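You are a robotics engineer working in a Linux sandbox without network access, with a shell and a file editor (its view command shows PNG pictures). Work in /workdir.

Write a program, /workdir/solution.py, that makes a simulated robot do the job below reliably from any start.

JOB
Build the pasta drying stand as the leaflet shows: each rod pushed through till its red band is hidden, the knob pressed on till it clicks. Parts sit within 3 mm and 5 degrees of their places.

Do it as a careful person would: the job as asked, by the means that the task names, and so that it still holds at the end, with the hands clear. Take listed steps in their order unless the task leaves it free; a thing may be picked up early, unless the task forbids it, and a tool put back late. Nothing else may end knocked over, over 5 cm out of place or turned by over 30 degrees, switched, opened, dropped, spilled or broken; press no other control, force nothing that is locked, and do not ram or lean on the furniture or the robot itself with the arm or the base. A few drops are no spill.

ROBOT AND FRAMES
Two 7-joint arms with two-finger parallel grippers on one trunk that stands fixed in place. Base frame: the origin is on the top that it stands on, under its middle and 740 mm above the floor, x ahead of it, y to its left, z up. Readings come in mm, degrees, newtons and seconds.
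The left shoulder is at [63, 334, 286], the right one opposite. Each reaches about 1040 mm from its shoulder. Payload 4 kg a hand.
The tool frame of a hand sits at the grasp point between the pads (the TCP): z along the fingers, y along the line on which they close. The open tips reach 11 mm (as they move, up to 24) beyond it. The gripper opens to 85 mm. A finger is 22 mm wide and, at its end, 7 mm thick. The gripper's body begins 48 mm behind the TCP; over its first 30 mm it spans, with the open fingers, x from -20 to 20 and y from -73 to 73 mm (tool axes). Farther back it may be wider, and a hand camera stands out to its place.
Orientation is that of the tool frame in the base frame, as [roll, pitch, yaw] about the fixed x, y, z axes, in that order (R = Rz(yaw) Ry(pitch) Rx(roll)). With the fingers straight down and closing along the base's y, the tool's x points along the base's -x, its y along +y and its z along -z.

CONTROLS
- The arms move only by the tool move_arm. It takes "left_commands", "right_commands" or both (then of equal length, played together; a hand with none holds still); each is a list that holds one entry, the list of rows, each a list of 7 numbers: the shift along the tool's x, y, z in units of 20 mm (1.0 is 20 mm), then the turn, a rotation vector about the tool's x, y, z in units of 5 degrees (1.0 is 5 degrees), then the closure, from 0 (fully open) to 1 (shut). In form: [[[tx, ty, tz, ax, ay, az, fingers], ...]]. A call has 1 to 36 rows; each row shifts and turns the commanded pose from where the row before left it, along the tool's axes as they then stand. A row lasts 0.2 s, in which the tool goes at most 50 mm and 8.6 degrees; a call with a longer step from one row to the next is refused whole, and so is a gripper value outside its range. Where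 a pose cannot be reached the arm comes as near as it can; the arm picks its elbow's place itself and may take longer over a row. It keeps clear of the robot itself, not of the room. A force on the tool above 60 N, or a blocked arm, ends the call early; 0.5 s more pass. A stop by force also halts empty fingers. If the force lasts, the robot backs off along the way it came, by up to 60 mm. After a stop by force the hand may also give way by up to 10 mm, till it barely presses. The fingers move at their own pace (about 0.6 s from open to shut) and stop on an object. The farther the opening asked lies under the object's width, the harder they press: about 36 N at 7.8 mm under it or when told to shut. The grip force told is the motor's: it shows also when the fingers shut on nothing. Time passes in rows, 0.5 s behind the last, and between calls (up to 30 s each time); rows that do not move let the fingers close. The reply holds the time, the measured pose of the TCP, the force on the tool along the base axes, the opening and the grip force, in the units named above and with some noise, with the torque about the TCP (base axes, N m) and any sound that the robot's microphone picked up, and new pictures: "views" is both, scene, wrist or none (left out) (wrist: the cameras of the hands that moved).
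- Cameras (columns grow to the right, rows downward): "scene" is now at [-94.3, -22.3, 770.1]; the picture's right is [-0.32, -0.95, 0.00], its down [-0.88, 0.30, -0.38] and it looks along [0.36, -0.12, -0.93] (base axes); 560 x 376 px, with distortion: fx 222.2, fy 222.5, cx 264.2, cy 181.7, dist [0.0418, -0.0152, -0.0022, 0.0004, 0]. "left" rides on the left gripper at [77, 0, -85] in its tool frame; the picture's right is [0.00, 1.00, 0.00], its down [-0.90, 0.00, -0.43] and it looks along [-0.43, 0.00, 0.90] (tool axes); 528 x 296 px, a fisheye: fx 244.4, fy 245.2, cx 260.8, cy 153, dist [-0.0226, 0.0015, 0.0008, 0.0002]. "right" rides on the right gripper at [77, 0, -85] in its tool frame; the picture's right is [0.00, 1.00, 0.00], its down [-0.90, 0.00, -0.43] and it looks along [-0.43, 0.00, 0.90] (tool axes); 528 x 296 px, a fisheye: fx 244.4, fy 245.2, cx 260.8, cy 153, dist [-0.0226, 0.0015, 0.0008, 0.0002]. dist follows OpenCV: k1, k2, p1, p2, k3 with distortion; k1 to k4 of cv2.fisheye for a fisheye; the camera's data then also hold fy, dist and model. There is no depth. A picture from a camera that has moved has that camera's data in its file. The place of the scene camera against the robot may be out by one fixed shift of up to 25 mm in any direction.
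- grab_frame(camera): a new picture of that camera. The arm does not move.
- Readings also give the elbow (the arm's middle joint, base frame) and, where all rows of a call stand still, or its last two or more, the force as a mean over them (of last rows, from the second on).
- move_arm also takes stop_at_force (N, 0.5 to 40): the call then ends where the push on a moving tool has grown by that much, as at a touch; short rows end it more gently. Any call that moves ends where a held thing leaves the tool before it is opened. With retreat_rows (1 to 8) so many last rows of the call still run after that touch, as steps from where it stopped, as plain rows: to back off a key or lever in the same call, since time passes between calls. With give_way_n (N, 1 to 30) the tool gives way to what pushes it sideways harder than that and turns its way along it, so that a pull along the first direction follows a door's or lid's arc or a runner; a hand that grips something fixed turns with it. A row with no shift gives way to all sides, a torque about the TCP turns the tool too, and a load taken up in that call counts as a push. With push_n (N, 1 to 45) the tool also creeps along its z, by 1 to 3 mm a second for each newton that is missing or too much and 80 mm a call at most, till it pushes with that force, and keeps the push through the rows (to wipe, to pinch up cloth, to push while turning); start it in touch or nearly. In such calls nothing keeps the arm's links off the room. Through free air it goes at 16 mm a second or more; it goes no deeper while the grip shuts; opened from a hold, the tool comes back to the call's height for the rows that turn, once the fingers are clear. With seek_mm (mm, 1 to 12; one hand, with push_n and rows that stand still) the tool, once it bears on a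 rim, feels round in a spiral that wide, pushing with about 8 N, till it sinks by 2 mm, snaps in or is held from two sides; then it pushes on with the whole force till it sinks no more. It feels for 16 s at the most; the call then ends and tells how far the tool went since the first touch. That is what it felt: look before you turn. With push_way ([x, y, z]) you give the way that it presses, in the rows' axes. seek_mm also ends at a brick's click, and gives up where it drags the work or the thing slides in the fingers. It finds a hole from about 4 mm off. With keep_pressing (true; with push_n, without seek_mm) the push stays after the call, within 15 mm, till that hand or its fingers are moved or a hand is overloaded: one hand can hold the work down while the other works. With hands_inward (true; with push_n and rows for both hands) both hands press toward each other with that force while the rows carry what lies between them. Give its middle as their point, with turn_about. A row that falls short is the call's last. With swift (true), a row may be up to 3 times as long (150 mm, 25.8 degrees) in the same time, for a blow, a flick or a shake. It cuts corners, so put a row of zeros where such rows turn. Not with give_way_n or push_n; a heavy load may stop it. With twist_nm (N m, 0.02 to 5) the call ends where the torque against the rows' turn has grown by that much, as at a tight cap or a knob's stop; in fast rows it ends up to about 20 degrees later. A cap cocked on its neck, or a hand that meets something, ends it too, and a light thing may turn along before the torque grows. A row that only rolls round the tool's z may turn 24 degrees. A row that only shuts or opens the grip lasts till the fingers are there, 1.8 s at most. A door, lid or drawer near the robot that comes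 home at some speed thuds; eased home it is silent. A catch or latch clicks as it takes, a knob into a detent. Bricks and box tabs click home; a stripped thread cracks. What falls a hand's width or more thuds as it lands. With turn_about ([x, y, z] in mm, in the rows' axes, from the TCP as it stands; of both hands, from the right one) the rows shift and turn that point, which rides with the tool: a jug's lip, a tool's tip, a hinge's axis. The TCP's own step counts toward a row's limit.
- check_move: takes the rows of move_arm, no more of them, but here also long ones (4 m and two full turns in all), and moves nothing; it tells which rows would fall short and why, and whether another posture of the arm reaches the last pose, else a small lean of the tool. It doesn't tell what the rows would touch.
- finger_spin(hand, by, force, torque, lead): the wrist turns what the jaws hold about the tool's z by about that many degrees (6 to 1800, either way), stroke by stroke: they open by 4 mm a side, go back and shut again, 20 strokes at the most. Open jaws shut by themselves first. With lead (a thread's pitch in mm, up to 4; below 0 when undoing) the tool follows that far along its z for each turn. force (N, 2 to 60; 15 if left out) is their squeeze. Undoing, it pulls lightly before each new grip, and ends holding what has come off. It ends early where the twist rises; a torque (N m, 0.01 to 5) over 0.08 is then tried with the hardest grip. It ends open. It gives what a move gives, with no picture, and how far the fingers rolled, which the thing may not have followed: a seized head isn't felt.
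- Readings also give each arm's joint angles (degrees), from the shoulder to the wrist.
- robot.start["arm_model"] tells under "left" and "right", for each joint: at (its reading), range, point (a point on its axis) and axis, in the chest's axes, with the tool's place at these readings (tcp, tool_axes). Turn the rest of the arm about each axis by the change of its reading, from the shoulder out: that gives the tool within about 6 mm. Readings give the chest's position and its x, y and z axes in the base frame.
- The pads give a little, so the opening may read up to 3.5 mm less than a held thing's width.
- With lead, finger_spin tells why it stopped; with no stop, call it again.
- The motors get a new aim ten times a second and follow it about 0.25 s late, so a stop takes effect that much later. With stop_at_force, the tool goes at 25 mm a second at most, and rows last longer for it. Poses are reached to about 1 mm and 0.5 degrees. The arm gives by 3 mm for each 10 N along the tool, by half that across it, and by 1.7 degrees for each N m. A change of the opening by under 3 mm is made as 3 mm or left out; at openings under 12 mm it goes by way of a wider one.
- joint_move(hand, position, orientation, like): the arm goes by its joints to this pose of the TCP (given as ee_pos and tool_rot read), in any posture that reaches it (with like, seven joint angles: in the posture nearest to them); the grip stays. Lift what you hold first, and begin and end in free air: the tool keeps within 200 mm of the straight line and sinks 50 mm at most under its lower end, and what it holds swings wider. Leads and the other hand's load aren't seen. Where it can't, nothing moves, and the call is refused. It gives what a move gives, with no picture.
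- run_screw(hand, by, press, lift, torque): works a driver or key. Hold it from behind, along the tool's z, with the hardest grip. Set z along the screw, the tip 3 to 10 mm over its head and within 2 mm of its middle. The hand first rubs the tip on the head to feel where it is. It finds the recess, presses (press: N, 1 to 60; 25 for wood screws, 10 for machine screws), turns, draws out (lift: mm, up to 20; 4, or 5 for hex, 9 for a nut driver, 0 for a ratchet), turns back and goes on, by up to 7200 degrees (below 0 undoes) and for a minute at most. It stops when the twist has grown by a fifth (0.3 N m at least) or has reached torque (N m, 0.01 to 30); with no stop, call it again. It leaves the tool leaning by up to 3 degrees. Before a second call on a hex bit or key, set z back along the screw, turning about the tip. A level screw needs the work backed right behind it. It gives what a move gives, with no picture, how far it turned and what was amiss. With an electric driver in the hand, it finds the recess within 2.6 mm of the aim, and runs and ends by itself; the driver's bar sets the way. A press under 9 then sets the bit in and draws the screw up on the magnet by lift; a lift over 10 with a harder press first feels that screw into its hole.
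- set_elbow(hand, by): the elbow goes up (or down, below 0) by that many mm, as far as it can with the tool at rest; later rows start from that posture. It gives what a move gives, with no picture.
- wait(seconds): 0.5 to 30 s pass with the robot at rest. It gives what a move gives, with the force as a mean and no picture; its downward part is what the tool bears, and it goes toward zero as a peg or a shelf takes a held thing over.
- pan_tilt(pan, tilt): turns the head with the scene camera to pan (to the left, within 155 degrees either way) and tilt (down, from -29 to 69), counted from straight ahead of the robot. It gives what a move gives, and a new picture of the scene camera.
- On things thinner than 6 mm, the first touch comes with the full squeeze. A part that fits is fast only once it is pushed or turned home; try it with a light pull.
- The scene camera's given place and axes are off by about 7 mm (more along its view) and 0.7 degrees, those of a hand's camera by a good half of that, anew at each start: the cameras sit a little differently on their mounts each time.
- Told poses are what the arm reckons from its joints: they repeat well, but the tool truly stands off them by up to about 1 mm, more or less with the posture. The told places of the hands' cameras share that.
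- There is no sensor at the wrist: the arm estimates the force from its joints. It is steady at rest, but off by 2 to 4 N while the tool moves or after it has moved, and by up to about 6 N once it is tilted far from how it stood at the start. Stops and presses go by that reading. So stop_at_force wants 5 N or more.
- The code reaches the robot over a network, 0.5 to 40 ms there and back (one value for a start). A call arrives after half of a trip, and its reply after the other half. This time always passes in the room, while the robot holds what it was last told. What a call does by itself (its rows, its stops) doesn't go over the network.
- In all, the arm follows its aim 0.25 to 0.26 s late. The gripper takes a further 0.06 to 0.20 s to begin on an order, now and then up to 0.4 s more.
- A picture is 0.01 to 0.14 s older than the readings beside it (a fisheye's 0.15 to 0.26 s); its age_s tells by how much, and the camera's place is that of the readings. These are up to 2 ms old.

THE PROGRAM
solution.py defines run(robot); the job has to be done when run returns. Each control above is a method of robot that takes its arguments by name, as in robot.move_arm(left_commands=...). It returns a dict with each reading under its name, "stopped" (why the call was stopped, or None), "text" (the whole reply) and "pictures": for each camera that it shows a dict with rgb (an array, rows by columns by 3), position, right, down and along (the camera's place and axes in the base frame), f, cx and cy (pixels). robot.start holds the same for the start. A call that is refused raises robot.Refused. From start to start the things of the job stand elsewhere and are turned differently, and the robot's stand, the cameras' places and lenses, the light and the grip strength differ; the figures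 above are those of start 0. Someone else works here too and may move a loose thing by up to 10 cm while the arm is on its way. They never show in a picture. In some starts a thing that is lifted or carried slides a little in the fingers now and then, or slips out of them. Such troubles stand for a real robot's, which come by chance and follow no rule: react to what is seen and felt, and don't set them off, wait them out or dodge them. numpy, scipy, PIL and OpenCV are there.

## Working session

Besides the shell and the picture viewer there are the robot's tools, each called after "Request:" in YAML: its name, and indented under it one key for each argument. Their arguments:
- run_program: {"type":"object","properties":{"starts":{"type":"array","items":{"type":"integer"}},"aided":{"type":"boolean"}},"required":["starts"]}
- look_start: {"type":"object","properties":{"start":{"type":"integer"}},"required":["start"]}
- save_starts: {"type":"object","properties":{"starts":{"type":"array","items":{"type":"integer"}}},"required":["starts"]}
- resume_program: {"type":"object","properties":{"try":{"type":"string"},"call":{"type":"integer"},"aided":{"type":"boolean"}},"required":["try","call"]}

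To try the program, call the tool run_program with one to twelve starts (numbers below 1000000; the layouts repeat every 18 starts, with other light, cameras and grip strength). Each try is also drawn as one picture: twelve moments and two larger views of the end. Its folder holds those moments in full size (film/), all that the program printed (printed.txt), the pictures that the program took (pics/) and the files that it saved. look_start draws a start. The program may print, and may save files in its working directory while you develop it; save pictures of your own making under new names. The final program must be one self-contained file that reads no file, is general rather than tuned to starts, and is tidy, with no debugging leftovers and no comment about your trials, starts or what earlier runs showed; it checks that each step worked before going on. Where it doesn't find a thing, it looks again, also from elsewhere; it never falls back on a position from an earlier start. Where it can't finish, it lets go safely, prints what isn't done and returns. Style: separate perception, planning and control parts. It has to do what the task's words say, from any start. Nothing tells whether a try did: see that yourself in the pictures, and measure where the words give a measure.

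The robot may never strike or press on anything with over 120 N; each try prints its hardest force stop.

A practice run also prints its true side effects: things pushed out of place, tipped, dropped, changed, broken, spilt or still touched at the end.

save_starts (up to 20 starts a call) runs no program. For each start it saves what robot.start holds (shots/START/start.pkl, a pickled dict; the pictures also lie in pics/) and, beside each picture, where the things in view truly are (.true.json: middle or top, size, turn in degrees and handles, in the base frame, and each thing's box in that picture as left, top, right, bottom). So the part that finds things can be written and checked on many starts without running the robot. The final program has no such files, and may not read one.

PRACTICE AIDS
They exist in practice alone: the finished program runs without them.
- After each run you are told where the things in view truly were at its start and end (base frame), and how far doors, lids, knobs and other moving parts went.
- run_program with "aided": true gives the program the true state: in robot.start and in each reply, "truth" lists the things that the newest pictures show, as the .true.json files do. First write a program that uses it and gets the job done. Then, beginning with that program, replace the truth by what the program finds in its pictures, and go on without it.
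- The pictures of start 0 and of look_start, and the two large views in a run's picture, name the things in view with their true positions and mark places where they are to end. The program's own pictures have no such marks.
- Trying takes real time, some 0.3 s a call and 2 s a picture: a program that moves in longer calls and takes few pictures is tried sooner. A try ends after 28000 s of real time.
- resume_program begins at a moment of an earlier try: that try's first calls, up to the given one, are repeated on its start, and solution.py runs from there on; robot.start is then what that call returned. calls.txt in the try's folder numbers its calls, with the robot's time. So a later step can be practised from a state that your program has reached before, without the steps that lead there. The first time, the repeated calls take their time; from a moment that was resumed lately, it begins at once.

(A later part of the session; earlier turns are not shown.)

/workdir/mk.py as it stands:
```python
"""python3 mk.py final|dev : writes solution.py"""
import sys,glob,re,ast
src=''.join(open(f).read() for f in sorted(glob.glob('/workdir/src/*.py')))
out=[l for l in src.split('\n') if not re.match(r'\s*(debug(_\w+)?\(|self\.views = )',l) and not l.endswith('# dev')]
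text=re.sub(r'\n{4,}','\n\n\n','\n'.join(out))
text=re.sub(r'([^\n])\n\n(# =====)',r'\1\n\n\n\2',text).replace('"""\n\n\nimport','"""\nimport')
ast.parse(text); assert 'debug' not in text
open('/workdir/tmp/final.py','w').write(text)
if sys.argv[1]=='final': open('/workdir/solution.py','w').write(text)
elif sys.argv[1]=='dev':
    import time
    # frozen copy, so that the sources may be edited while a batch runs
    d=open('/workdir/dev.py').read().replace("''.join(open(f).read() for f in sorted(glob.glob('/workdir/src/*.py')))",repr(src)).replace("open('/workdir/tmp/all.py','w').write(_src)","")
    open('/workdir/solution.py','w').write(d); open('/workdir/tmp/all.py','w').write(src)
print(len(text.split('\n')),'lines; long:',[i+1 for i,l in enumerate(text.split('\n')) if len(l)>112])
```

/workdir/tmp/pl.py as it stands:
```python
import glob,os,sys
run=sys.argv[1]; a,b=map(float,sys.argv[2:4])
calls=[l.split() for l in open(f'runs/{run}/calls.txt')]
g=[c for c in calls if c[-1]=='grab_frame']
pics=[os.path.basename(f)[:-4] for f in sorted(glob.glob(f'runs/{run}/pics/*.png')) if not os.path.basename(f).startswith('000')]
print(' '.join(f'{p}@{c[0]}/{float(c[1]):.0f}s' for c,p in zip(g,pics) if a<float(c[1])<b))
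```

Request:
run_program:
  starts: [216,211,213,204]

```text
start 216: the program ran to its end; ended at 240 s after 111 calls; force stops 0; side effects: none; picture: runs/054_start216/film.png
truly, at the start (base frame, mm): lower foot bar middle [212.0, -261.0, 15.0], turned 124.0 degrees; upper foot bar middle [192.0, -4.0, 15.0], turned -40.0 degrees; drilled post middle [319.0, 162.0, 27.0], turned 90.0 degrees; drying rod middle [325.0, -657.0, 18.0], turned 180.0 degrees; drying rod middle [246.0, -760.0, 6.0], turned 156.0 degrees; drying rod middle [325.0, -598.0, 18.0], turned 180.0 degrees; drying rod middle [325.0, -569.0, 18.0], turned 180.0 degrees; drying rod middle [325.0, -541.0, 18.0], turned 180.0 degrees; drying rod middle [325.0, -512.0, 18.0], turned 180.0 degrees; drying rod middle [325.0, -483.0, 18.0], turned 180.0 degrees; drying rod middle [325.0, -454.0, 18.0], turned 180.0 degrees; drying rod middle [423.0, -293.0, 6.0], turned -65.0 degrees; acorn knob middle [409.0, 70.0, 17.0], turned 48.0 degrees
truly, at the end (base frame, mm): lower foot bar middle [311.0, -197.0, 15.0], turned -32.0 degrees; upper foot bar middle [311.0, -197.0, 15.0], turned -122.0 degrees; drilled post middle [310.0, -197.0, 174.0], turned 148.0 degrees; drying rod middle [325.0, -657.0, 18.0], turned 180.0 degrees; drying rod middle [246.0, -760.0, 6.0], turned 156.0 degrees; drying rod middle [325.0, -598.0, 18.0], turned 180.0 degrees; drying rod middle [325.0, -569.0, 18.0], turned 180.0 degrees; drying rod middle [325.0, -541.0, 18.0], turned 180.0 degrees; drying rod middle [325.0, -512.0, 18.0], turned 180.0 degrees; drying rod middle [325.0, -483.0, 18.0], turned 180.0 degrees; drying rod middle [325.0, -454.0, 18.0], turned 180.0 degrees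; drying rod middle [400.0, -36.0, 6.0], turned -55.0 degrees; acorn knob middle [409.0, 70.0, 17.0], turned 48.0 degrees
INJECT drop at [300. 246.  19.]
At step 3: injected drop.
LOST post [291.7 244.9  87.2]

start 211: the program ran to its end; ended at 338 s after 135 calls; force stops 0; side effects: none; picture: runs/054_start211/film.png
truly, at the start (base frame, mm): lower foot bar middle [178.0, 75.0, 15.0], turned -73.0 degrees; upper foot bar middle [408.0, 107.0, 15.0], turned -75.0 degrees; drilled post middle [269.0, 412.0, 27.0], turned 90.0 degrees; drying rod middle [275.0, -407.0, 18.0], turned 180.0 degrees; drying rod middle [275.0, -377.0, 18.0], turned 180.0 degrees; drying rod middle [275.0, -348.0, 18.0], turned 180.0 degrees; drying rod middle [225.0, -510.0, 6.0], turned -160.0 degrees; drying rod middle [275.0, -291.0, 18.0], turned 180.0 degrees; drying rod middle [275.0, -262.0, 18.0], turned 180.0 degrees; drying rod middle [275.0, -233.0, 18.0], turned 180.0 degrees; drying rod middle [275.0, -204.0, 18.0], turned 180.0 degrees; drying rod middle [275.0, -138.0, 6.0], turned 4.0 degrees; acorn knob middle [351.0, 479.0, 17.0], turned -51.0 degrees
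truly, at the end (base frame, mm): lower foot bar middle [297.0, 16.0, 15.0], turned 139.0 degrees; upper foot bar middle [297.0, 16.0, 15.0], turned 49.0 degrees; drilled post middle [297.0, 17.0, 174.0], turned 139.0 degrees; drying rod middle [275.0, -407.0, 18.0], turned 180.0 degrees; drying rod middle [275.0, -377.0, 18.0], turned 180.0 degrees; drying rod middle [275.0, -348.0, 18.0], turned 180.0 degrees; drying rod middle [225.0, -510.0, 6.0], turned -160.0 degrees; drying rod middle [275.0, -291.0, 18.0], turned 180.0 degrees; drying rod middle [275.0, -262.0, 18.0], turned 180.0 degrees; drying rod middle [275.0, -233.0, 18.0], turned 180.0 degrees; drying rod middle [275.0, -204.0, 18.0], turned 180.0 degrees; drying rod middle [275.0, -138.0, 6.0], turned 4.0 degrees; acorn knob middle [339.0, 446.0, 16.0], turned -120.0 degrees
At step 2: the fingers met something at the upper foot bar.
INJECT drop at [252. 558.  19.]
At step 3: injected drop.
LOST post [277.3 568.5  88.9]

start 213: the program ran to its end; ended at 346 s after 145 calls; force stops 0; side effects: none; picture: runs/054_start213/film.png
truly, at the start (base frame, mm): lower foot bar middle [308.0, -295.0, 15.0], turned -4.0 degrees; upper foot bar middle [256.0, 36.0, 15.0], turned 142.0 degrees; drilled post middle [269.0, 212.0, 27.0], turned 90.0 degrees; drying rod middle [275.0, -607.0, 18.0], turned 180.0 degrees; drying rod middle [275.0, -577.0, 18.0], turned 180.0 degrees; drying rod middle [275.0, -548.0, 18.0], turned 180.0 degrees; drying rod middle [209.0, -699.0, 6.0], turned -5.0 degrees; drying rod middle [275.0, -491.0, 18.0], turned 180.0 degrees; drying rod middle [275.0, -462.0, 18.0], turned 180.0 degrees; drying rod middle [275.0, -433.0, 18.0], turned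 180.0 degrees; drying rod middle [275.0, -404.0, 18.0], turned 180.0 degrees; drying rod middle [275.0, -375.0, 18.0], turned 180.0 degrees; acorn knob middle [328.0, -134.0, 17.0], turned 28.0 degrees
truly, at the end (base frame, mm): lower foot bar middle [305.0, -158.0, 15.0], turned 149.0 degrees; upper foot bar middle [305.0, -157.0, 15.0], turned 59.0 degrees; drilled post middle [305.0, -158.0, 174.0], turned -31.0 degrees; drying rod middle [275.0, -607.0, 18.0], turned 180.0 degrees; drying rod middle [275.0, -577.0, 18.0], turned 180.0 degrees; drying rod middle [275.0, -548.0, 18.0], turned 180.0 degrees; drying rod middle [209.0, -699.0, 6.0], turned -5.0 degrees; drying rod middle [275.0, -491.0, 18.0], turned 180.0 degrees; drying rod middle [275.0, -462.0, 18.0], turned 180.0 degrees; drying rod middle [275.0, -433.0, 18.0], turned 180.0 degrees; drying rod middle [275.0, -404.0, 18.0], turned 180.0 degrees; drying rod middle [275.0, -375.0, 18.0], turned 180.0 degrees; acorn knob middle [381.0, 94.0, 16.0], turned -169.0 degrees
At step 1: the fingers missed the knob.
INJECT drop at [288. 342.  19.]
At step 3: injected drop.
LOST post [296.2 339.4  88.1]

start 204: the program ran to its end; ended at 293 s after 124 calls; force stops 0; side effects: none; picture: runs/054_start204/film.png
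truly, at the start (base frame, mm): lower foot bar middle [193.0, -135.0, 15.0], turned 160.0 degrees; upper foot bar middle [276.0, 126.0, 15.0], turned 172.0 degrees; drilled post middle [219.0, 212.0, 27.0], turned 90.0 degrees; drying rod middle [225.0, -607.0, 18.0], turned 180.0 degrees; drying rod middle [225.0, -577.0, 18.0], turned 180.0 degrees; drying rod middle [225.0, -548.0, 18.0], turned 180.0 degrees; drying rod middle [225.0, -519.0, 18.0], turned 180.0 degrees; drying rod middle [241.0, -695.0, 6.0], turned -5.0 degrees; drying rod middle [225.0, -462.0, 18.0], turned 180.0 degrees; drying rod middle [225.0, -433.0, 18.0], turned 180.0 degrees; drying rod middle [225.0, -404.0, 18.0], turned 180.0 degrees; drying rod middle [242.0, -245.0, 6.0], turned -2.0 degrees; acorn knob middle [165.0, -21.0, 17.0], turned 155.0 degrees
truly, at the end (base frame, mm): lower foot bar middle [279.0, -91.0, 15.0], turned -30.0 degrees; upper foot bar middle [279.0, -90.0, 15.0], turned 60.0 degrees; drilled post middle [279.0, -91.0, 174.0], turned -31.0 degrees; drying rod middle [225.0, -607.0, 18.0], turned 180.0 degrees; drying rod middle [225.0, -577.0, 18.0], turned 180.0 degrees; drying rod middle [225.0, -548.0, 18.0], turned 180.0 degrees; drying rod middle [225.0, -519.0, 18.0], turned 180.0 degrees; drying rod middle [241.0, -695.0, 6.0], turned -5.0 degrees; drying rod middle [225.0, -462.0, 18.0], turned 180.0 degrees; drying rod middle [225.0, -433.0, 18.0], turned 180.0 degrees; drying rod middle [225.0, -404.0, 18.0], turned 180.0 degrees; drying rod middle [242.0, -245.0, 6.0], turned -2.0 degrees; acorn knob middle [305.0, 306.0, 16.0], turned 66.0 degrees
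INJECT drop at [216. 126.  19.]
At step 3: injected drop.
LOST post [207.  125.7  86.8]
```

```bash
cd /workdir && cp tmp/final_v5.py solution.py; for f in runs/054_start*/log.txt; do echo $f; sed -n '/INJECT/,$p' $f | grep -v -E "swing|lengthwise|view|gap|refused|TROUBLE" | cut -c1-110; done
```

```text
runs/054_start204/log.txt
INJECT drop at [216. 126.  19.]
At step 3: injected drop.
LOST post [207.  125.7  86.8]
feet [-2.1  -1.08 -0.01  0.02  0.01 -0.24] 0.94
found [('post', 211, 157, 18, 0.85), ('rod', 224, -517, 18, 0.97), ('rod', 224, -402, 17, 0.97), ('rod', 224, 
take post right [211. 157.  18.] 1.21 62 222.9
check post [1.37 0.83 0.48] 98/105 18/30 54/56
 hold [-0.57  0.   -0.17  0.35  0.46  0.05] 53/64 41/42 37.3 1.65
 hold [-0.02  0.82  0.09 -0.09 -0.14 -0.07] 44/62 39/42 37.3 1.52
 line [ 0.45 -0.3   0.49  0.07 -0.    0.21] [-0.79 -1.59 65.39 -0.11 -0.35  0.03] ['122/156 43/60 39/42', '169
 line [ 0.51 -0.16  0.09  0.1   0.08  0.05] [-0.25 -0.35 32.68  0.2   0.24  0.16] ['176/215 58/90 49/52', '226
 seated 0.95 [-0.5 -2.4 13.2]
 post [0.52 0.18 0.18] [ 0.13  0.05 -0.18] 144/176 0/60 82/88
== step 3 done at 292.8 cpu 63
runs/054_start211/log.txt
INJECT drop at [252. 558.  19.]
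At step 3: injected drop.
LOST post [277.3 568.5  88.9]
feet [ 1.34  1.54 -0.02 -0.03 -0.01 -0.25] 0.79
found [('post', 280, 479, 16, 0.79), ('rod', 273, -406, 16, 0.96), ('rod', 273, -260, 16, 0.96), ('rod', 273, 
take post left [280. 479.  16.] 2.0 62 260.3
check post [ 2.12 -4.24  0.74] 97/105 20/30 71/74
 hold [-0.46 -0.04 -1.78 -0.89  0.38 -0.18] 46/55 47/48 37.6 1.68
 hold [-0.84  0.23  2.19  0.27 -0.08 -0.07] 32/55 44/48 37.6 1.46
 line [-0.67 -0.63 -2.85 -0.03 -0.09  0.22] [-0.91  0.43 63.09  0.12  0.11  0.18] ['106/145 44/60 44/48', '112
 line [-0.22 -0.02 -0.19  0.01  0.03 -0.03] [-0.26  0.72 33.07  0.12  0.08  0.15] ['150/202 63/90 45/54', '157
 seated 0.07 [ 2.6 -2.5  2.8]
 post [-0.58 -0.02  0.24] [-0.08  0.06  0.15] 129/172 0/48 88/98
== step 3 done at 337.8 cpu 66
runs/054_start213/log.txt
INJECT drop at [288. 342.  19.]
At step 3: injected drop.
LOST post [296.2 339.4  88.1]
feet [-1.79 -0.11 -0.01 -0.01 -0.02  0.08] 0.89
found [('post', 282, 323, 18, 0.86), ('rod', 274, -462, 18, 0.96), ('rod', 208, -701, 8, 0.95), ('rod', 274, -
take post right [282. 323.  18.] 1.3 62 286.9
check post [-0.85  2.22  0.66] 93/107 20/30 34/35
 hold [-0.51  0.43 -0.67  0.51  0.55 -0.12] 51/63 14/14 37.3 1.52
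 hold [-2.02 -0.24  3.06 -1.88 -0.32  0.41] 60/70 11/14 37.3 1.34
 line [ 0.81 -0.09  0.34  0.25  0.04 -0.04] [-2.82  2.1  63.83 -0.43 -0.1  -1.61] ['154/184 33/60 31/36', '183
 line [ 0.01  0.06  0.04  0.07 -0.01 -0.01] [ 0.18 -0.52 33.06 -0.2   0.08  0.01] ['202/244 48/90 31/36', '278
 seated 0.77 [-0.7 -4.4 11.3]
 post [ 0.44 -0.34  0.09] [-0.12  0.13 -0.52] 144/176 5/60 32/33
== step 3 done at 345.7 cpu 72
runs/054_start216/log.txt
INJECT drop at [300. 246.  19.]
At step 3: injected drop.
LOST post [291.7 244.9  87.2]
feet [ 0.08 -0.93 -0.    0.03  0.   -0.  ] 0.89
found [('post', 304, 250, 18, 0.89), ('rod', 325, -512, 17, 0.97), ('rod', 325, -454, 20, 0.97), ('rod', 326, 
take post left [304. 250.  18.] 5.45 62 189.3
check post [-0.36 -0.82  0.67] 102/109 17/30 68/68
 hold [-0.15  0.48 -1.12 -0.22  0.09  0.09] 70/78 42/42 37.6 1.72
 hold [-0.71 -0.63  0.08  0.26 -0.27 -0.08] 61/79 39/42 37.6 1.55
 line [ 0.46 -1.19  2.42 -0.13  0.12  0.03] [-0.43  1.78 64.24 -0.1  -0.1  -0.03] ['156/195 34/53 44/51', '114
 line [ 0.25 -0.25  0.27 -0.07  0.01 -0.01] [ 0.33  0.6  33.21 -0.09 -0.13 -0.16] ['220/279 53/76 69/79', '170
 seated 1.02 [-1.5  2.6 13.5]
 post [-0.58  0.32  0.28] [-0.11  0.02  0.04] 151/208 6/53 109/113
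== step 3 done at 239.8 cpu 56
```

```bash
cd /workdir && python3 mk.py final && cp solution.py tmp/final_v6.py && rm -rf src_v6 && cp -r src src_v6 && md5sum solution.py && diff tmp/final_v5.py solution.py; grep -c -i -E "debug|pickle|truth|INJECT" solution.py
```

```text
2819 lines; long: []
ef75c226663b7491eb76be3f603e2017  solution.py
947c947,950
<     post = best_guess(guesses, [5, 5, 4, 5, 5, 5], views, weights, 0.4, 6.0)
---
>     post = best_guess(guesses, [5, 5, 4, 5, 5, 5], views, weights, 0.3, 6.0)
>     if post:        # the holes run round it like a thread, so only its ends tell which is which
>         guesses = [Post(post.pose @ hole @ inverse(Post.holes[2])) for hole in Post.holes[:5]]
>         post = best_guess(guesses, [5, 5, 4, 5, 5, 5], views, weights, 0.4, 6.0)
0
```

Request:
run_program:
  starts: [218,219,220,221,222,223,224,225,226,234,252,228]

```text
start 218: the program ran to its end; ended at 920 s after 561 calls; force stops 0; side effects: none; picture: runs/055_start218/film.png
truly, at the start (base frame, mm): lower foot bar middle [248.0, -190.0, 15.0], turned 74.0 degrees; upper foot bar middle [216.0, 62.0, 15.0], turned 170.0 degrees; drilled post middle [319.0, 162.0, 27.0], turned 90.0 degrees; drying rod middle [325.0, -657.0, 18.0], turned 180.0 degrees; drying rod middle [325.0, -627.0, 18.0], turned 180.0 degrees; drying rod middle [325.0, -598.0, 18.0], turned 180.0 degrees; drying rod middle [325.0, -569.0, 18.0], turned 180.0 degrees; drying rod middle [325.0, -541.0, 18.0], turned 180.0 degrees; drying rod middle [325.0, -512.0, 18.0], turned 180.0 degrees; drying rod middle [325.0, -483.0, 18.0], turned 180.0 degrees; drying rod middle [325.0, -734.0, 6.0], turned -6.0 degrees; drying rod middle [440.0, -312.0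, 6.0], turned 67.0 degrees; acorn knob middle [455.0, -64.0, 17.0], turned 45.0 degrees
truly, at the end (base frame, mm): lower foot bar middle [308.0, -95.0, 15.0], turned 140.0 degrees; upper foot bar middle [308.0, -95.0, 15.0], turned -130.0 degrees; drilled post middle [307.0, -95.0, 174.0], turned -41.0 degrees; drying rod middle [307.0, -94.0, 291.0], turned 100.0 degrees; drying rod middle [308.0, -95.0, 271.0], turned 79.0 degrees; drying rod middle [308.0, -95.0, 251.0], turned 58.0 degrees; drying rod middle [308.0, -95.0, 231.0], turned 38.0 degrees; drying rod middle [308.0, -94.0, 211.0], turned 19.0 degrees; drying rod middle [308.0, -94.0, 191.0], turned 0.0 degrees; drying rod middle [308.0, -94.0, 171.0], turned -21.0 degrees; drying rod middle [308.0, -94.0, 311.0], turned 119.0 degrees; drying rod middle [307.0, -95.0, 151.0], turned 139.0 degrees; acorn knob middle [307.0, -95.0, 353.0], turned 1.0 degrees; brood frame middle [235.0, 711.0, 65.0], turned 90.0 degrees
At step 12: the rod is not where it was.
The stand is built.

start 219: the program ran to its end; ended at 809 s after 499 calls; force stops 0; side effects: none; picture: runs/055_start219/film.png
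truly, at the start (base frame, mm): lower foot bar middle [222.0, -181.0, 15.0], turned -70.0 degrees; upper foot bar middle [270.0, 72.0, 15.0], turned -7.0 degrees; drilled post middle [319.0, 162.0, 27.0], turned 90.0 degrees; drying rod middle [325.0, -657.0, 18.0], turned 180.0 degrees; drying rod middle [325.0, -627.0, 18.0], turned 180.0 degrees; drying rod middle [325.0, -598.0, 18.0], turned 180.0 degrees; drying rod middle [325.0, -569.0, 18.0], turned 180.0 degrees; drying rod middle [325.0, -541.0, 18.0], turned 180.0 degrees; drying rod middle [325.0, -512.0, 18.0], turned 180.0 degrees; drying rod middle [325.0, -483.0, 18.0], turned 180.0 degrees; drying rod middle [325.0, -454.0, 18.0], turned 180.0 degrees; drying rod middle [325.0, -425.0, 18.0], turned 180.0 degrees; acorn knob middle [367.0, -294.0, 17.0], turned -21.0 degrees
truly, at the end (base frame, mm): lower foot bar middle [241.0, -80.0, 15.0], turned -28.0 degrees; upper foot bar middle [242.0, -80.0, 15.0], turned 62.0 degrees; drilled post middle [242.0, -80.0, 174.0], turned -30.0 degrees; drying rod middle [241.0, -80.0, 311.0], turned 130.0 degrees; drying rod middle [242.0, -81.0, 291.0], turned 110.0 degrees; drying rod middle [242.0, -81.0, 271.0], turned 90.0 degrees; drying rod middle [242.0, -80.0, 251.0], turned 70.0 degrees; drying rod middle [241.0, -81.0, 231.0], turned 50.0 degrees; drying rod middle [241.0, -80.0, 211.0], turned 30.0 degrees; drying rod middle [241.0, -80.0, 191.0], turned 10.0 degrees; drying rod middle [241.0, -80.0, 171.0], turned -11.0 degrees; drying rod middle [241.0, -80.0, 151.0], turned -30.0 degrees; acorn knob middle [242.0, -80.0, 353.0], turned -84.0 degrees; brood frame middle [235.0, 711.0, 65.0], turned 90.0 degrees
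The stand is built.

start 220: the program ran to its end; ended at 938 s after 555 calls; force stops 0; side effects: none; picture: runs/055_start220/film.png
truly, at the start (base frame, mm): lower foot bar middle [180.0, -237.0, 15.0], turned 88.0 degrees; upper foot bar middle [194.0, 30.0, 15.0], turned 16.0 degrees; drilled post middle [219.0, 162.0, 27.0], turned 90.0 degrees; drying rod middle [225.0, -657.0, 18.0], turned 180.0 degrees; drying rod middle [222.0, -761.0, 6.0], turned 167.0 degrees; drying rod middle [225.0, -597.0, 18.0], turned -180.0 degrees; drying rod middle [225.0, -568.0, 18.0], turned -180.0 degrees; drying rod middle [225.0, -541.0, 18.0], turned 180.0 degrees; drying rod middle [225.0, -512.0, 18.0], turned 180.0 degrees; drying rod middle [225.0, -483.0, 18.0], turned 180.0 degrees; drying rod middle [324.0, -206.0, 6.0], turned 116.0 degrees; drying rod middle [225.0, -425.0, 18.0], turned 180.0 degrees; acorn knob middle [10.0, -168.0, 17.0], turned 30.0 degrees
truly, at the end (base frame, mm): lower foot bar middle [280.0, -85.0, 15.0], turned 146.0 degrees; upper foot bar middle [280.0, -85.0, 15.0], turned 56.0 degrees; drilled post middle [280.0, -85.0, 174.0], turned -35.0 degrees; drying rod middle [279.0, -85.0, 271.0], turned 85.0 degrees; drying rod middle [280.0, -85.0, 291.0], turned 105.0 degrees; drying rod middle [281.0, -85.0, 251.0], turned 65.0 degrees; drying rod middle [281.0, -85.0, 231.0], turned 45.0 degrees; drying rod middle [280.0, -84.0, 211.0], turned 25.0 degrees; drying rod middle [280.0, -85.0, 191.0], turned 5.0 degrees; drying rod middle [280.0, -85.0, 171.0], turned -15.0 degrees; drying rod middle [279.0, -85.0, 311.0], turned 126.0 degrees; drying rod middle [280.0, -85.0, 151.0], turned -34.0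 degrees; acorn knob middle [280.0, -85.0, 353.0], turned 30.0 degrees; brood frame middle [135.0, 711.0, 65.0], turned 90.0 degrees
At step 2: the fingers met something at the upper foot bar.
The stand is built.

start 221: the program ran to its end; ended at 806 s after 495 calls; force stops 0; side effects: none; picture: runs/055_start221/film.png
truly, at the start (base frame, mm): lower foot bar middle [243.0, -50.0, 15.0], turned -112.0 degrees; upper foot bar middle [275.0, 165.0, 15.0], turned 4.0 degrees; drilled post middle [269.0, 262.0, 27.0], turned 90.0 degrees; drying rod middle [162.0, -658.0, 6.0], turned 22.0 degrees; drying rod middle [275.0, -526.0, 18.0], turned -180.0 degrees; drying rod middle [275.0, -497.0, 18.0], turned -180.0 degrees; drying rod middle [211.0, -468.0, 16.0], turned 0.0 degrees; drying rod middle [275.0, -441.0, 18.0], turned 180.0 degrees; drying rod middle [275.0, -412.0, 18.0], turned 180.0 degrees; drying rod middle [275.0, -383.0, 18.0], turned 180.0 degrees; drying rod middle [275.0, -354.0, 18.0], turned 180.0 degrees; drying rod middle [275.0, -325.0, 18.0], turned 180.0 degrees; acorn knob middle [335.0, -257.0, 17.0], turned -67.0 degrees
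truly, at the end (base frame, mm): lower foot bar middle [301.0, -17.0, 15.0], turned -30.0 degrees; upper foot bar middle [301.0, -17.0, 15.0], turned -120.0 degrees; drilled post middle [301.0, -17.0, 174.0], turned -32.0 degrees; drying rod middle [301.0, -18.0, 311.0], turned -52.0 degrees; drying rod middle [301.0, -18.0, 271.0], turned 88.0 degrees; drying rod middle [302.0, -17.0, 251.0], turned 68.0 degrees; drying rod middle [302.0, -18.0, 291.0], turned -72.0 degrees; drying rod middle [301.0, -17.0, 231.0], turned 48.0 degrees; drying rod middle [301.0, -17.0, 211.0], turned 28.0 degrees; drying rod middle [300.0, -17.0, 191.0], turned 8.0 degrees; drying rod middle [301.0, -17.0, 171.0], turned -12.0 degrees; drying rod middle [300.0, -17.0, 151.0], turned -32.0 degrees; acorn knob middle [301.0, -17.0, 353.0], turned 41.0 degrees
The stand is built.

start 222: the program ran to its end; ended at 1053 s after 642 calls; force stops 0; side effects: none; picture: runs/055_start222/film.png
truly, at the start (base frame, mm): lower foot bar middle [193.0, -135.0, 15.0], turned 160.0 degrees; upper foot bar middle [276.0, 126.0, 15.0], turned 172.0 degrees; drilled post middle [219.0, 212.0, 27.0], turned 90.0 degrees; drying rod middle [225.0, -607.0, 18.0], turned 180.0 degrees; drying rod middle [225.0, -577.0, 18.0], turned 180.0 degrees; drying rod middle [225.0, -548.0, 18.0], turned 180.0 degrees; drying rod middle [225.0, -519.0, 18.0], turned 180.0 degrees; drying rod middle [241.0, -695.0, 6.0], turned -5.0 degrees; drying rod middle [225.0, -462.0, 18.0], turned 180.0 degrees; drying rod middle [225.0, -433.0, 18.0], turned 180.0 degrees; drying rod middle [225.0, -404.0, 18.0], turned 180.0 degrees; drying rod middle [242.0, -245.0, 6.0], turned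 -2.0 degrees; acorn knob middle [165.0, -21.0, 17.0], turned 155.0 degrees; leaflet middle [-110.0, -595.0, 133.0], turned 86.0 degrees
truly, at the end (base frame, mm): lower foot bar middle [270.0, -78.0, 15.0], turned 145.0 degrees; upper foot bar middle [270.0, -78.0, 15.0], turned -125.0 degrees; drilled post middle [270.0, -78.0, 174.0], turned -37.0 degrees; drying rod middle [270.0, -78.0, 271.0], turned 84.0 degrees; drying rod middle [271.0, -78.0, 251.0], turned 64.0 degrees; drying rod middle [271.0, -79.0, 231.0], turned 44.0 degrees; drying rod middle [270.0, -79.0, 311.0], turned -57.0 degrees; drying rod middle [270.0, -78.0, 291.0], turned 103.0 degrees; drying rod middle [271.0, -78.0, 211.0], turned 24.0 degrees; drying rod middle [270.0, -78.0, 191.0], turned 4.0 degrees; drying rod middle [270.0, -78.0, 171.0], turned -15.0 degrees; drying rod middle [270.0, -79.0, 151.0], turned 143.0 degrees; acorn knob middle [270.0, -78.0, 353.0], turned 55.0 degrees
At step 8: the right arm was stopped on its way (stopped in row 10 (right hand): the held thing left the tool; the commanded pose is now the measured one).
At step 11: the rod did not come along.
The stand is built.

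start 223: the program ran to its end; ended at 855 s after 518 calls; force stops 0; side effects: none; picture: runs/055_start223/film.png
truly, at the start (base frame, mm): lower foot bar middle [171.0, -208.0, 15.0], turned 102.0 degrees; upper foot bar middle [212.0, 32.0, 15.0], turned -16.0 degrees; drilled post middle [219.0, 162.0, 27.0], turned 90.0 degrees; drying rod middle [247.0, -717.0, 6.0], turned 11.0 degrees; drying rod middle [225.0, -627.0, 18.0], turned 180.0 degrees; drying rod middle [225.0, -598.0, 18.0], turned 180.0 degrees; drying rod middle [225.0, -569.0, 18.0], turned 180.0 degrees; drying rod middle [225.0, -541.0, 18.0], turned 180.0 degrees; drying rod middle [225.0, -512.0, 18.0], turned 180.0 degrees; drying rod middle [225.0, -483.0, 18.0], turned 180.0 degrees; drying rod middle [225.0, -454.0, 18.0], turned 180.0 degrees; drying rod middle [225.0, -425.0, 18.0], turned 180.0 degrees; acorn knob middle [303.0, -194.0, 17.0], turned -13.0 degrees
truly, at the end (base frame, mm): lower foot bar middle [278.0, -114.0, 15.0], turned 145.0 degrees; upper foot bar middle [278.0, -115.0, 15.0], turned 55.0 degrees; drilled post middle [278.0, -114.0, 174.0], turned -37.0 degrees; drying rod middle [279.0, -114.0, 311.0], turned -57.0 degrees; drying rod middle [278.0, -115.0, 291.0], turned 103.0 degrees; drying rod middle [278.0, -115.0, 271.0], turned 83.0 degrees; drying rod middle [279.0, -115.0, 251.0], turned 63.0 degrees; drying rod middle [278.0, -114.0, 231.0], turned 43.0 degrees; drying rod middle [278.0, -114.0, 211.0], turned 23.0 degrees; drying rod middle [278.0, -114.0, 191.0], turned 3.0 degrees; drying rod middle [278.0, -114.0, 171.0], turned -16.0 degrees; drying rod middle [279.0, -115.0, 151.0], turned -37.0 degrees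; acorn knob middle [278.0, -114.0, 353.0], turned -39.0 degrees; brood frame middle [135.0, 711.0, 65.0], turned 90.0 degrees
The stand is built.

start 224: the program ran to its end; ended at 1049 s after 665 calls; force stops 0; side effects: none; picture: runs/055_start224/film.png
truly, at the start (base frame, mm): lower foot bar middle [165.0, -232.0, 15.0], turned -1.0 degrees; upper foot bar middle [236.0, -2.0, 15.0], turned 134.0 degrees; drilled post middle [269.0, 162.0, 27.0], turned 90.0 degrees; drying rod middle [275.0, -657.0, 18.0], turned 180.0 degrees; drying rod middle [275.0, -627.0, 18.0], turned 180.0 degrees; drying rod middle [260.0, -754.0, 6.0], turned -153.0 degrees; drying rod middle [275.0, -569.0, 18.0], turned 180.0 degrees; drying rod middle [275.0, -541.0, 18.0], turned 180.0 degrees; drying rod middle [275.0, -512.0, 18.0], turned 180.0 degrees; drying rod middle [275.0, -483.0, 18.0], turned 180.0 degrees; drying rod middle [275.0, -454.0, 18.0], turned 180.0 degrees; drying rod middle [293.0, -356.0, 6.0], turned 3.0 degrees; acorn knob middle [360.0, -150.0, 17.0], turned 90.0 degrees
truly, at the end (base frame, mm): lower foot bar middle [322.0, -180.0, 15.0], turned 123.0 degrees; upper foot bar middle [323.0, -180.0, 15.0], turned -147.0 degrees; drilled post middle [323.0, -180.0, 174.0], turned -58.0 degrees; drying rod middle [322.0, -180.0, 291.0], turned 83.0 degrees; drying rod middle [323.0, -180.0, 271.0], turned 62.0 degrees; drying rod middle [322.0, -180.0, 311.0], turned -78.0 degrees; drying rod middle [323.0, -180.0, 231.0], turned 22.0 degrees; drying rod middle [324.0, -180.0, 251.0], turned -138.0 degrees; drying rod middle [323.0, -180.0, 211.0], turned 2.0 degrees; drying rod middle [322.0, -180.0, 191.0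], turned -18.0 degrees; drying rod middle [323.0, -181.0, 171.0], turned -38.0 degrees; drying rod middle [322.0, -181.0, 151.0], turned 122.0 degrees; acorn knob middle [323.0, -180.0, 353.0], turned -6.0 degrees
At step 8: the right arm was stopped on its way (stopped in row 14 (right hand): the held thing left the tool; the commanded pose is now the measured one).
The stand is built.

start 225: the program ran to its end; ended at 926 s after 560 calls; force stops 0; side effects: none; picture: runs/055_start225/film.png
truly, at the start (base frame, mm): lower foot bar middle [232.0, 39.0, 15.0], turned -23.0 degrees; upper foot bar middle [314.0, 290.0, 15.0], turned -178.0 degrees; drilled post middle [269.0, 412.0, 27.0], turned 90.0 degrees; drying rod middle [252.0, -533.0, 6.0], turned -159.0 degrees; drying rod middle [184.0, -91.0, 6.0], turned -168.0 degrees; drying rod middle [275.0, -348.0, 18.0], turned 180.0 degrees; drying rod middle [275.0, -319.0, 18.0], turned 180.0 degrees; drying rod middle [275.0, -291.0, 18.0], turned 180.0 degrees; drying rod middle [275.0, -262.0, 18.0], turned 180.0 degrees; drying rod middle [275.0, -233.0, 18.0], turned 180.0 degrees; drying rod middle [275.0, -204.0, 18.0], turned 180.0 degrees; drying rod middle [275.0, -175.0, 18.0], turned 180.0 degrees; acorn knob middle [278.0, 203.0, 17.0], turned 99.0 degrees
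truly, at the end (base frame, mm): lower foot bar middle [284.0, -8.0, 15.0], turned -29.0 degrees; upper foot bar middle [284.0, -8.0, 15.0], turned 61.0 degrees; drilled post middle [284.0, -8.0, 174.0], turned -29.0 degrees; drying rod middle [284.0, -7.0, 291.0], turned 111.0 degrees; drying rod middle [284.0, -7.0, 311.0], turned -49.0 degrees; drying rod middle [285.0, -6.0, 271.0], turned 90.0 degrees; drying rod middle [285.0, -8.0, 251.0], turned 71.0 degrees; drying rod middle [285.0, -8.0, 231.0], turned 51.0 degrees; drying rod middle [285.0, -6.0, 211.0], turned 31.0 degrees; drying rod middle [285.0, -7.0, 191.0], turned 11.0 degrees; drying rod middle [284.0, -7.0, 171.0], turned -9.0 degrees; drying rod middle [285.0, -7.0, 151.0], turned -29.0 degrees; acorn knob middle [284.0, -8.0, 353.0], turned 52.0 degrees
The stand is built.

start 226: the program ran to its end; ended at 971 s after 577 calls; force stops 0; side effects: none; picture: runs/055_start226/film.png
truly, at the start (base frame, mm): lower foot bar middle [359.0, -249.0, 15.0], turned 102.0 degrees; upper foot bar middle [181.0, 78.0, 15.0], turned 180.0 degrees; drilled post middle [219.0, 162.0, 27.0], turned 90.0 degrees; drying rod middle [225.0, -657.0, 18.0], turned 180.0 degrees; drying rod middle [126.0, -745.0, 6.0], turned -19.0 degrees; drying rod middle [225.0, -598.0, 18.0], turned 180.0 degrees; drying rod middle [225.0, -569.0, 18.0], turned 180.0 degrees; drying rod middle [225.0, -541.0, 18.0], turned 180.0 degrees; drying rod middle [225.0, -512.0, 18.0], turned 180.0 degrees; drying rod middle [64.0, -168.0, 6.0], turned -34.0 degrees; drying rod middle [247.0, -239.0, 6.0], turned -88.0 degrees; drying rod middle [225.0, -425.0, 18.0], turned 180.0 degrees; acorn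 knob middle [317.0, -68.0, 17.0], turned -120.0 degrees
truly, at the end (base frame, mm): lower foot bar middle [276.0, -88.0, 15.0], turned 145.0 degrees; upper foot bar middle [276.0, -88.0, 15.0], turned 55.0 degrees; drilled post middle [276.0, -88.0, 174.0], turned -36.0 degrees; drying rod middle [275.0, -87.0, 291.0], turned 104.0 degrees; drying rod middle [275.0, -88.0, 311.0], turned -56.0 degrees; drying rod middle [276.0, -88.0, 271.0], turned 84.0 degrees; drying rod middle [276.0, -89.0, 251.0], turned 64.0 degrees; drying rod middle [275.0, -88.0, 211.0], turned 24.0 degrees; drying rod middle [276.0, -88.0, 191.0], turned 4.0 degrees; drying rod middle [276.0, -87.0, 151.0], turned 144.0 degrees; drying rod middle [276.0, -87.0, 231.0], turned 44.0 degrees; drying rod middle [275.0, -88.0, 171.0], turned -16.0 degrees; acorn knob middle [276.0, -88.0, 353.0], turned -25.0 degrees; brood frame middle [135.0, 711.0, 65.0], turned 90.0 degrees
At step 1: the rod is not where it was.
The stand is built.

start 234: the program ran to its end; ended at 945 s after 555 calls; force stops 0; side effects: none; picture: runs/055_start234/film.png
truly, at the start (base frame, mm): lower foot bar middle [212.0, -261.0, 15.0], turned 124.0 degrees; upper foot bar middle [192.0, -4.0, 15.0], turned -40.0 degrees; drilled post middle [319.0, 162.0, 27.0], turned 90.0 degrees; drying rod middle [325.0, -657.0, 18.0], turned 180.0 degrees; drying rod middle [246.0, -760.0, 6.0], turned 156.0 degrees; drying rod middle [325.0, -598.0, 18.0], turned 180.0 degrees; drying rod middle [325.0, -569.0, 18.0], turned 180.0 degrees; drying rod middle [325.0, -541.0, 18.0], turned 180.0 degrees; drying rod middle [325.0, -512.0, 18.0], turned 180.0 degrees; drying rod middle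 [325.0, -483.0, 18.0], turned 180.0 degrees; drying rod middle [325.0, -454.0, 18.0], turned 180.0 degrees; drying rod middle [423.0, -293.0, 6.0], turned -65.0 degrees; acorn knob middle [409.0, 70.0, 17.0], turned 48.0 degrees; leaflet middle [-71.0, -600.0, 133.0], turned 91.0 degrees
truly, at the end (base frame, mm): lower foot bar middle [362.0, -158.0, 15.0], turned 130.0 degrees; upper foot bar middle [362.0, -158.0, 15.0], turned 40.0 degrees; drilled post middle [362.0, -158.0, 174.0], turned 128.0 degrees; drying rod middle [361.0, -158.0, 291.0], turned 89.0 degrees; drying rod middle [362.0, -157.0, 311.0], turned 108.0 degrees; drying rod middle [361.0, -157.0, 271.0], turned 69.0 degrees; drying rod middle [362.0, -158.0, 251.0], turned 49.0 degrees; drying rod middle [362.0, -157.0, 231.0], turned 29.0 degrees; drying rod middle [362.0, -157.0, 211.0], turned 9.0 degrees; drying rod middle [362.0, -157.0, 191.0], turned -11.0 degrees; drying rod middle [362.0, -157.0, 171.0], turned -31.0 degrees; drying rod middle [361.0, -158.0, 151.0], turned 129.0 degrees; acorn knob middle [362.0, -158.0, 353.0], turned 162.0 degrees; brood frame middle [235.0, 711.0, 65.0], turned 90.0 degrees
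At step 1: the rod is not where it was.
The stand is built.

start 252: the program ran to its end; ended at 2854 s after 1265 calls; force stops 0; side effects: ps rod on the floor; picture: runs/055_start252/film.png
truly, at the start (base frame, mm): lower foot bar middle [212.0, -261.0, 15.0], turned 124.0 degrees; upper foot bar middle [192.0, -4.0, 15.0], turned -40.0 degrees; drilled post middle [319.0, 162.0, 27.0], turned 90.0 degrees; drying rod middle [325.0, -657.0, 18.0], turned 180.0 degrees; drying rod middle [246.0, -760.0, 6.0], turned 156.0 degrees; drying rod middle [325.0, -598.0, 18.0], turned 180.0 degrees; drying rod middle [325.0, -569.0, 18.0], turned 180.0 degrees; drying rod middle [325.0, -541.0, 18.0], turned 180.0 degrees; drying rod middle [325.0, -512.0, 18.0], turned 180.0 degrees; drying rod middle [325.0, -483.0, 18.0], turned 180.0 degrees; drying rod middle [325.0, -454.0, 18.0], turned 180.0 degrees; drying rod middle [423.0, -293.0, 6.0], turned -65.0 degrees; acorn knob middle [409.0, 70.0, 17.0], turned 48.0 degrees
truly, at the end (base frame, mm): lower foot bar middle [357.0, -138.0, 15.0], turned 126.0 degrees; upper foot bar middle [357.0, -138.0, 15.0], turned 36.0 degrees; drilled post middle [357.0, -138.0, 174.0], turned 127.0 degrees; drying rod middle [357.0, -137.0, 251.0], turned 48.0 degrees; drying rod middle [357.0, -137.0, 291.0], turned 89.0 degrees; drying rod middle [357.0, -138.0, 271.0], turned -112.0 degrees; drying rod middle [1105.0, -629.0, -734.0], turned -2.0 degrees; drying rod middle [358.0, -137.0, 211.0], turned 7.0 degrees; drying rod middle [357.0, -138.0, 191.0], turned -12.0 degrees; drying rod middle [358.0, -138.0, 171.0], turned -33.0 degrees; drying rod middle [358.0, -138.0, 151.0], turned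 -52.0 degrees; drying rod middle [358.0, -138.0, 231.0], turned 27.0 degrees; acorn knob middle [415.0, 254.0, 16.0], turned 73.0 degrees; brood frame middle [235.0, 711.0, 65.0], turned 90.0 degrees
At step 8: the rod did not come along.
At step 11: the right arm was stopped on its way (stopped in row 16 (right hand): the held thing left the tool; the commanded pose is now the measured one).
At step 12: a rod is missing.
At step 12: a rod is missing.
At step 12: a rod is missing.
At step 12: a rod is missing.
At step 12: a rod is missing.
At step 12: a rod is missing.
At step 12: a rod is missing.
At step 12: a rod is missing.
At step 12: a rod is missing.
At step 12: a rod is missing.
At step 12: a rod is missing.
At step 12: a rod is missing.
At step 12: a rod is missing.
Not done: rod: 1 of 9 not fitted; knob: 1 of 1 not fitted; the rods were not all seen to be centred; the knob has not clicked.

start 228: the program ran to its end; ended at 940 s after 551 calls; force stops 0; side effects: none; picture: runs/055_start228/film.png
truly, at the start (base frame, mm): lower foot bar middle [104.0, -227.0, 15.0], turned 2.0 degrees; upper foot bar middle [288.0, -36.0, 15.0], turned -119.0 degrees; drilled post middle [219.0, 162.0, 27.0], turned 90.0 degrees; drying rod middle [228.0, -733.0, 6.0], turned -173.0 degrees; drying rod middle [225.0, -626.0, 18.0], turned -180.0 degrees; drying rod middle [225.0, -597.0, 18.0], turned -180.0 degrees; drying rod middle [225.0, -568.0, 18.0], turned -180.0 degrees; drying rod middle [225.0, -541.0, 18.0], turned 180.0 degrees; drying rod middle [225.0, -512.0, 18.0], turned 180.0 degrees; drying rod middle [225.0, -483.0, 18.0], turned 180.0 degrees; drying rod middle [225.0, -454.0, 18.0], turned 180.0 degrees; drying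 rod middle [225.0, -425.0, 18.0], turned 180.0 degrees; acorn knob middle [357.0, -311.0, 17.0], turned -39.0 degrees; leaflet middle [-152.0, -547.0, 133.0], turned 76.0 degrees
truly, at the end (base frame, mm): lower foot bar middle [281.0, -77.0, 15.0], turned 147.0 degrees; upper foot bar middle [281.0, -77.0, 15.0], turned -123.0 degrees; drilled post middle [281.0, -77.0, 174.0], turned -34.0 degrees; drying rod middle [282.0, -77.0, 311.0], turned 126.0 degrees; drying rod middle [281.0, -76.0, 291.0], turned 106.0 degrees; drying rod middle [281.0, -77.0, 271.0], turned 86.0 degrees; drying rod middle [281.0, -77.0, 251.0], turned 66.0 degrees; drying rod middle [280.0, -77.0, 231.0], turned 46.0 degrees; drying rod middle [280.0, -76.0, 211.0], turned 26.0 degrees; drying rod middle [282.0, -76.0, 191.0], turned 6.0 degrees; drying rod middle [281.0, -76.0, 171.0], turned -14.0 degrees; drying rod middle [281.0, -76.0, 151.0], turned -34.0 degrees; acorn knob middle [281.0, -77.0, 353.0], turned -39.0 degrees; brood frame middle [135.0, 711.0, 65.0], turned 90.0 degrees
At step 2: the upper foot bar does not lie in the fingers as it should.
The stand is built.
```

```bash
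cd /workdir && md5sum solution.py tmp/final_v6.py && cat runs/055_start252/printed.txt | head -5; python3 tmp/pl.py 055_start252 700 1010; ls runs/055_start252/film
```

```text
ef75c226663b7491eb76be3f603e2017  solution.py
ef75c226663b7491eb76be3f603e2017  tmp/final_v6.py
At step 8: the rod did not come along.
At step 11: the right arm was stopped on its way (stopped in row 16 (right hand): the held thing left the tool; the commanded pose is now the measured one).
At step 12: a rod is missing.
At step 12: a rod is missing.
At step 12: a rod is missing.
1278_left@409/702s 1282_left@412/705s 1284_left@416/711s 1286_left@426/727s 1288_right@428/731s 1290_right@434/739s 1292_right@436/743s 1297_right@437/744s 1300_right@439/745s 1302_right@441/747s 1304_right@445/754s 1306_left@446/754s 1308_left@448/759s 1313_right@451/762s 1315_right@454/765s 1317_left@458/771s 1319_left@468/786s 131_left@470/790s 1321_left@476/798s 1331_left@482/811s 136_left@484/815s 147_left@486/818s 150_right@488/823s 156_right@490/830s 158_right@492/833s 159_left@494/843s 161_left@496/849s 164_left@502/867s 168_right@504/874s 169_left@506/883s 171_left@508/887s 175_left@510/896s 178_left@512/902s 183_left@514/910s 194_left@516/914s 196_right@518/924s 203_right@528/935s 205_right@532/940s 206_left@538/948s 208_left@541/954s 210_left@551/965s 215_right@552/965s 216_left@553/965s 218_left@555/967s 220_left@557/969s 223_left@561/976s 228_left@562/976s 238_left@564/981s 241_right@567/983s 247_right@570/986s 249_right@575/992s 250_left@578/995s 252_left@581/998s 254_left@585/1004s
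00_0s.png
01_78s.png
02_151s.png
03_249s.png
04_383s.png
05_611s.png
06_943s.png
07_1169s.png
08_1446s.png
09_1789s.png
10_2328s.png
11_2854s.png
```

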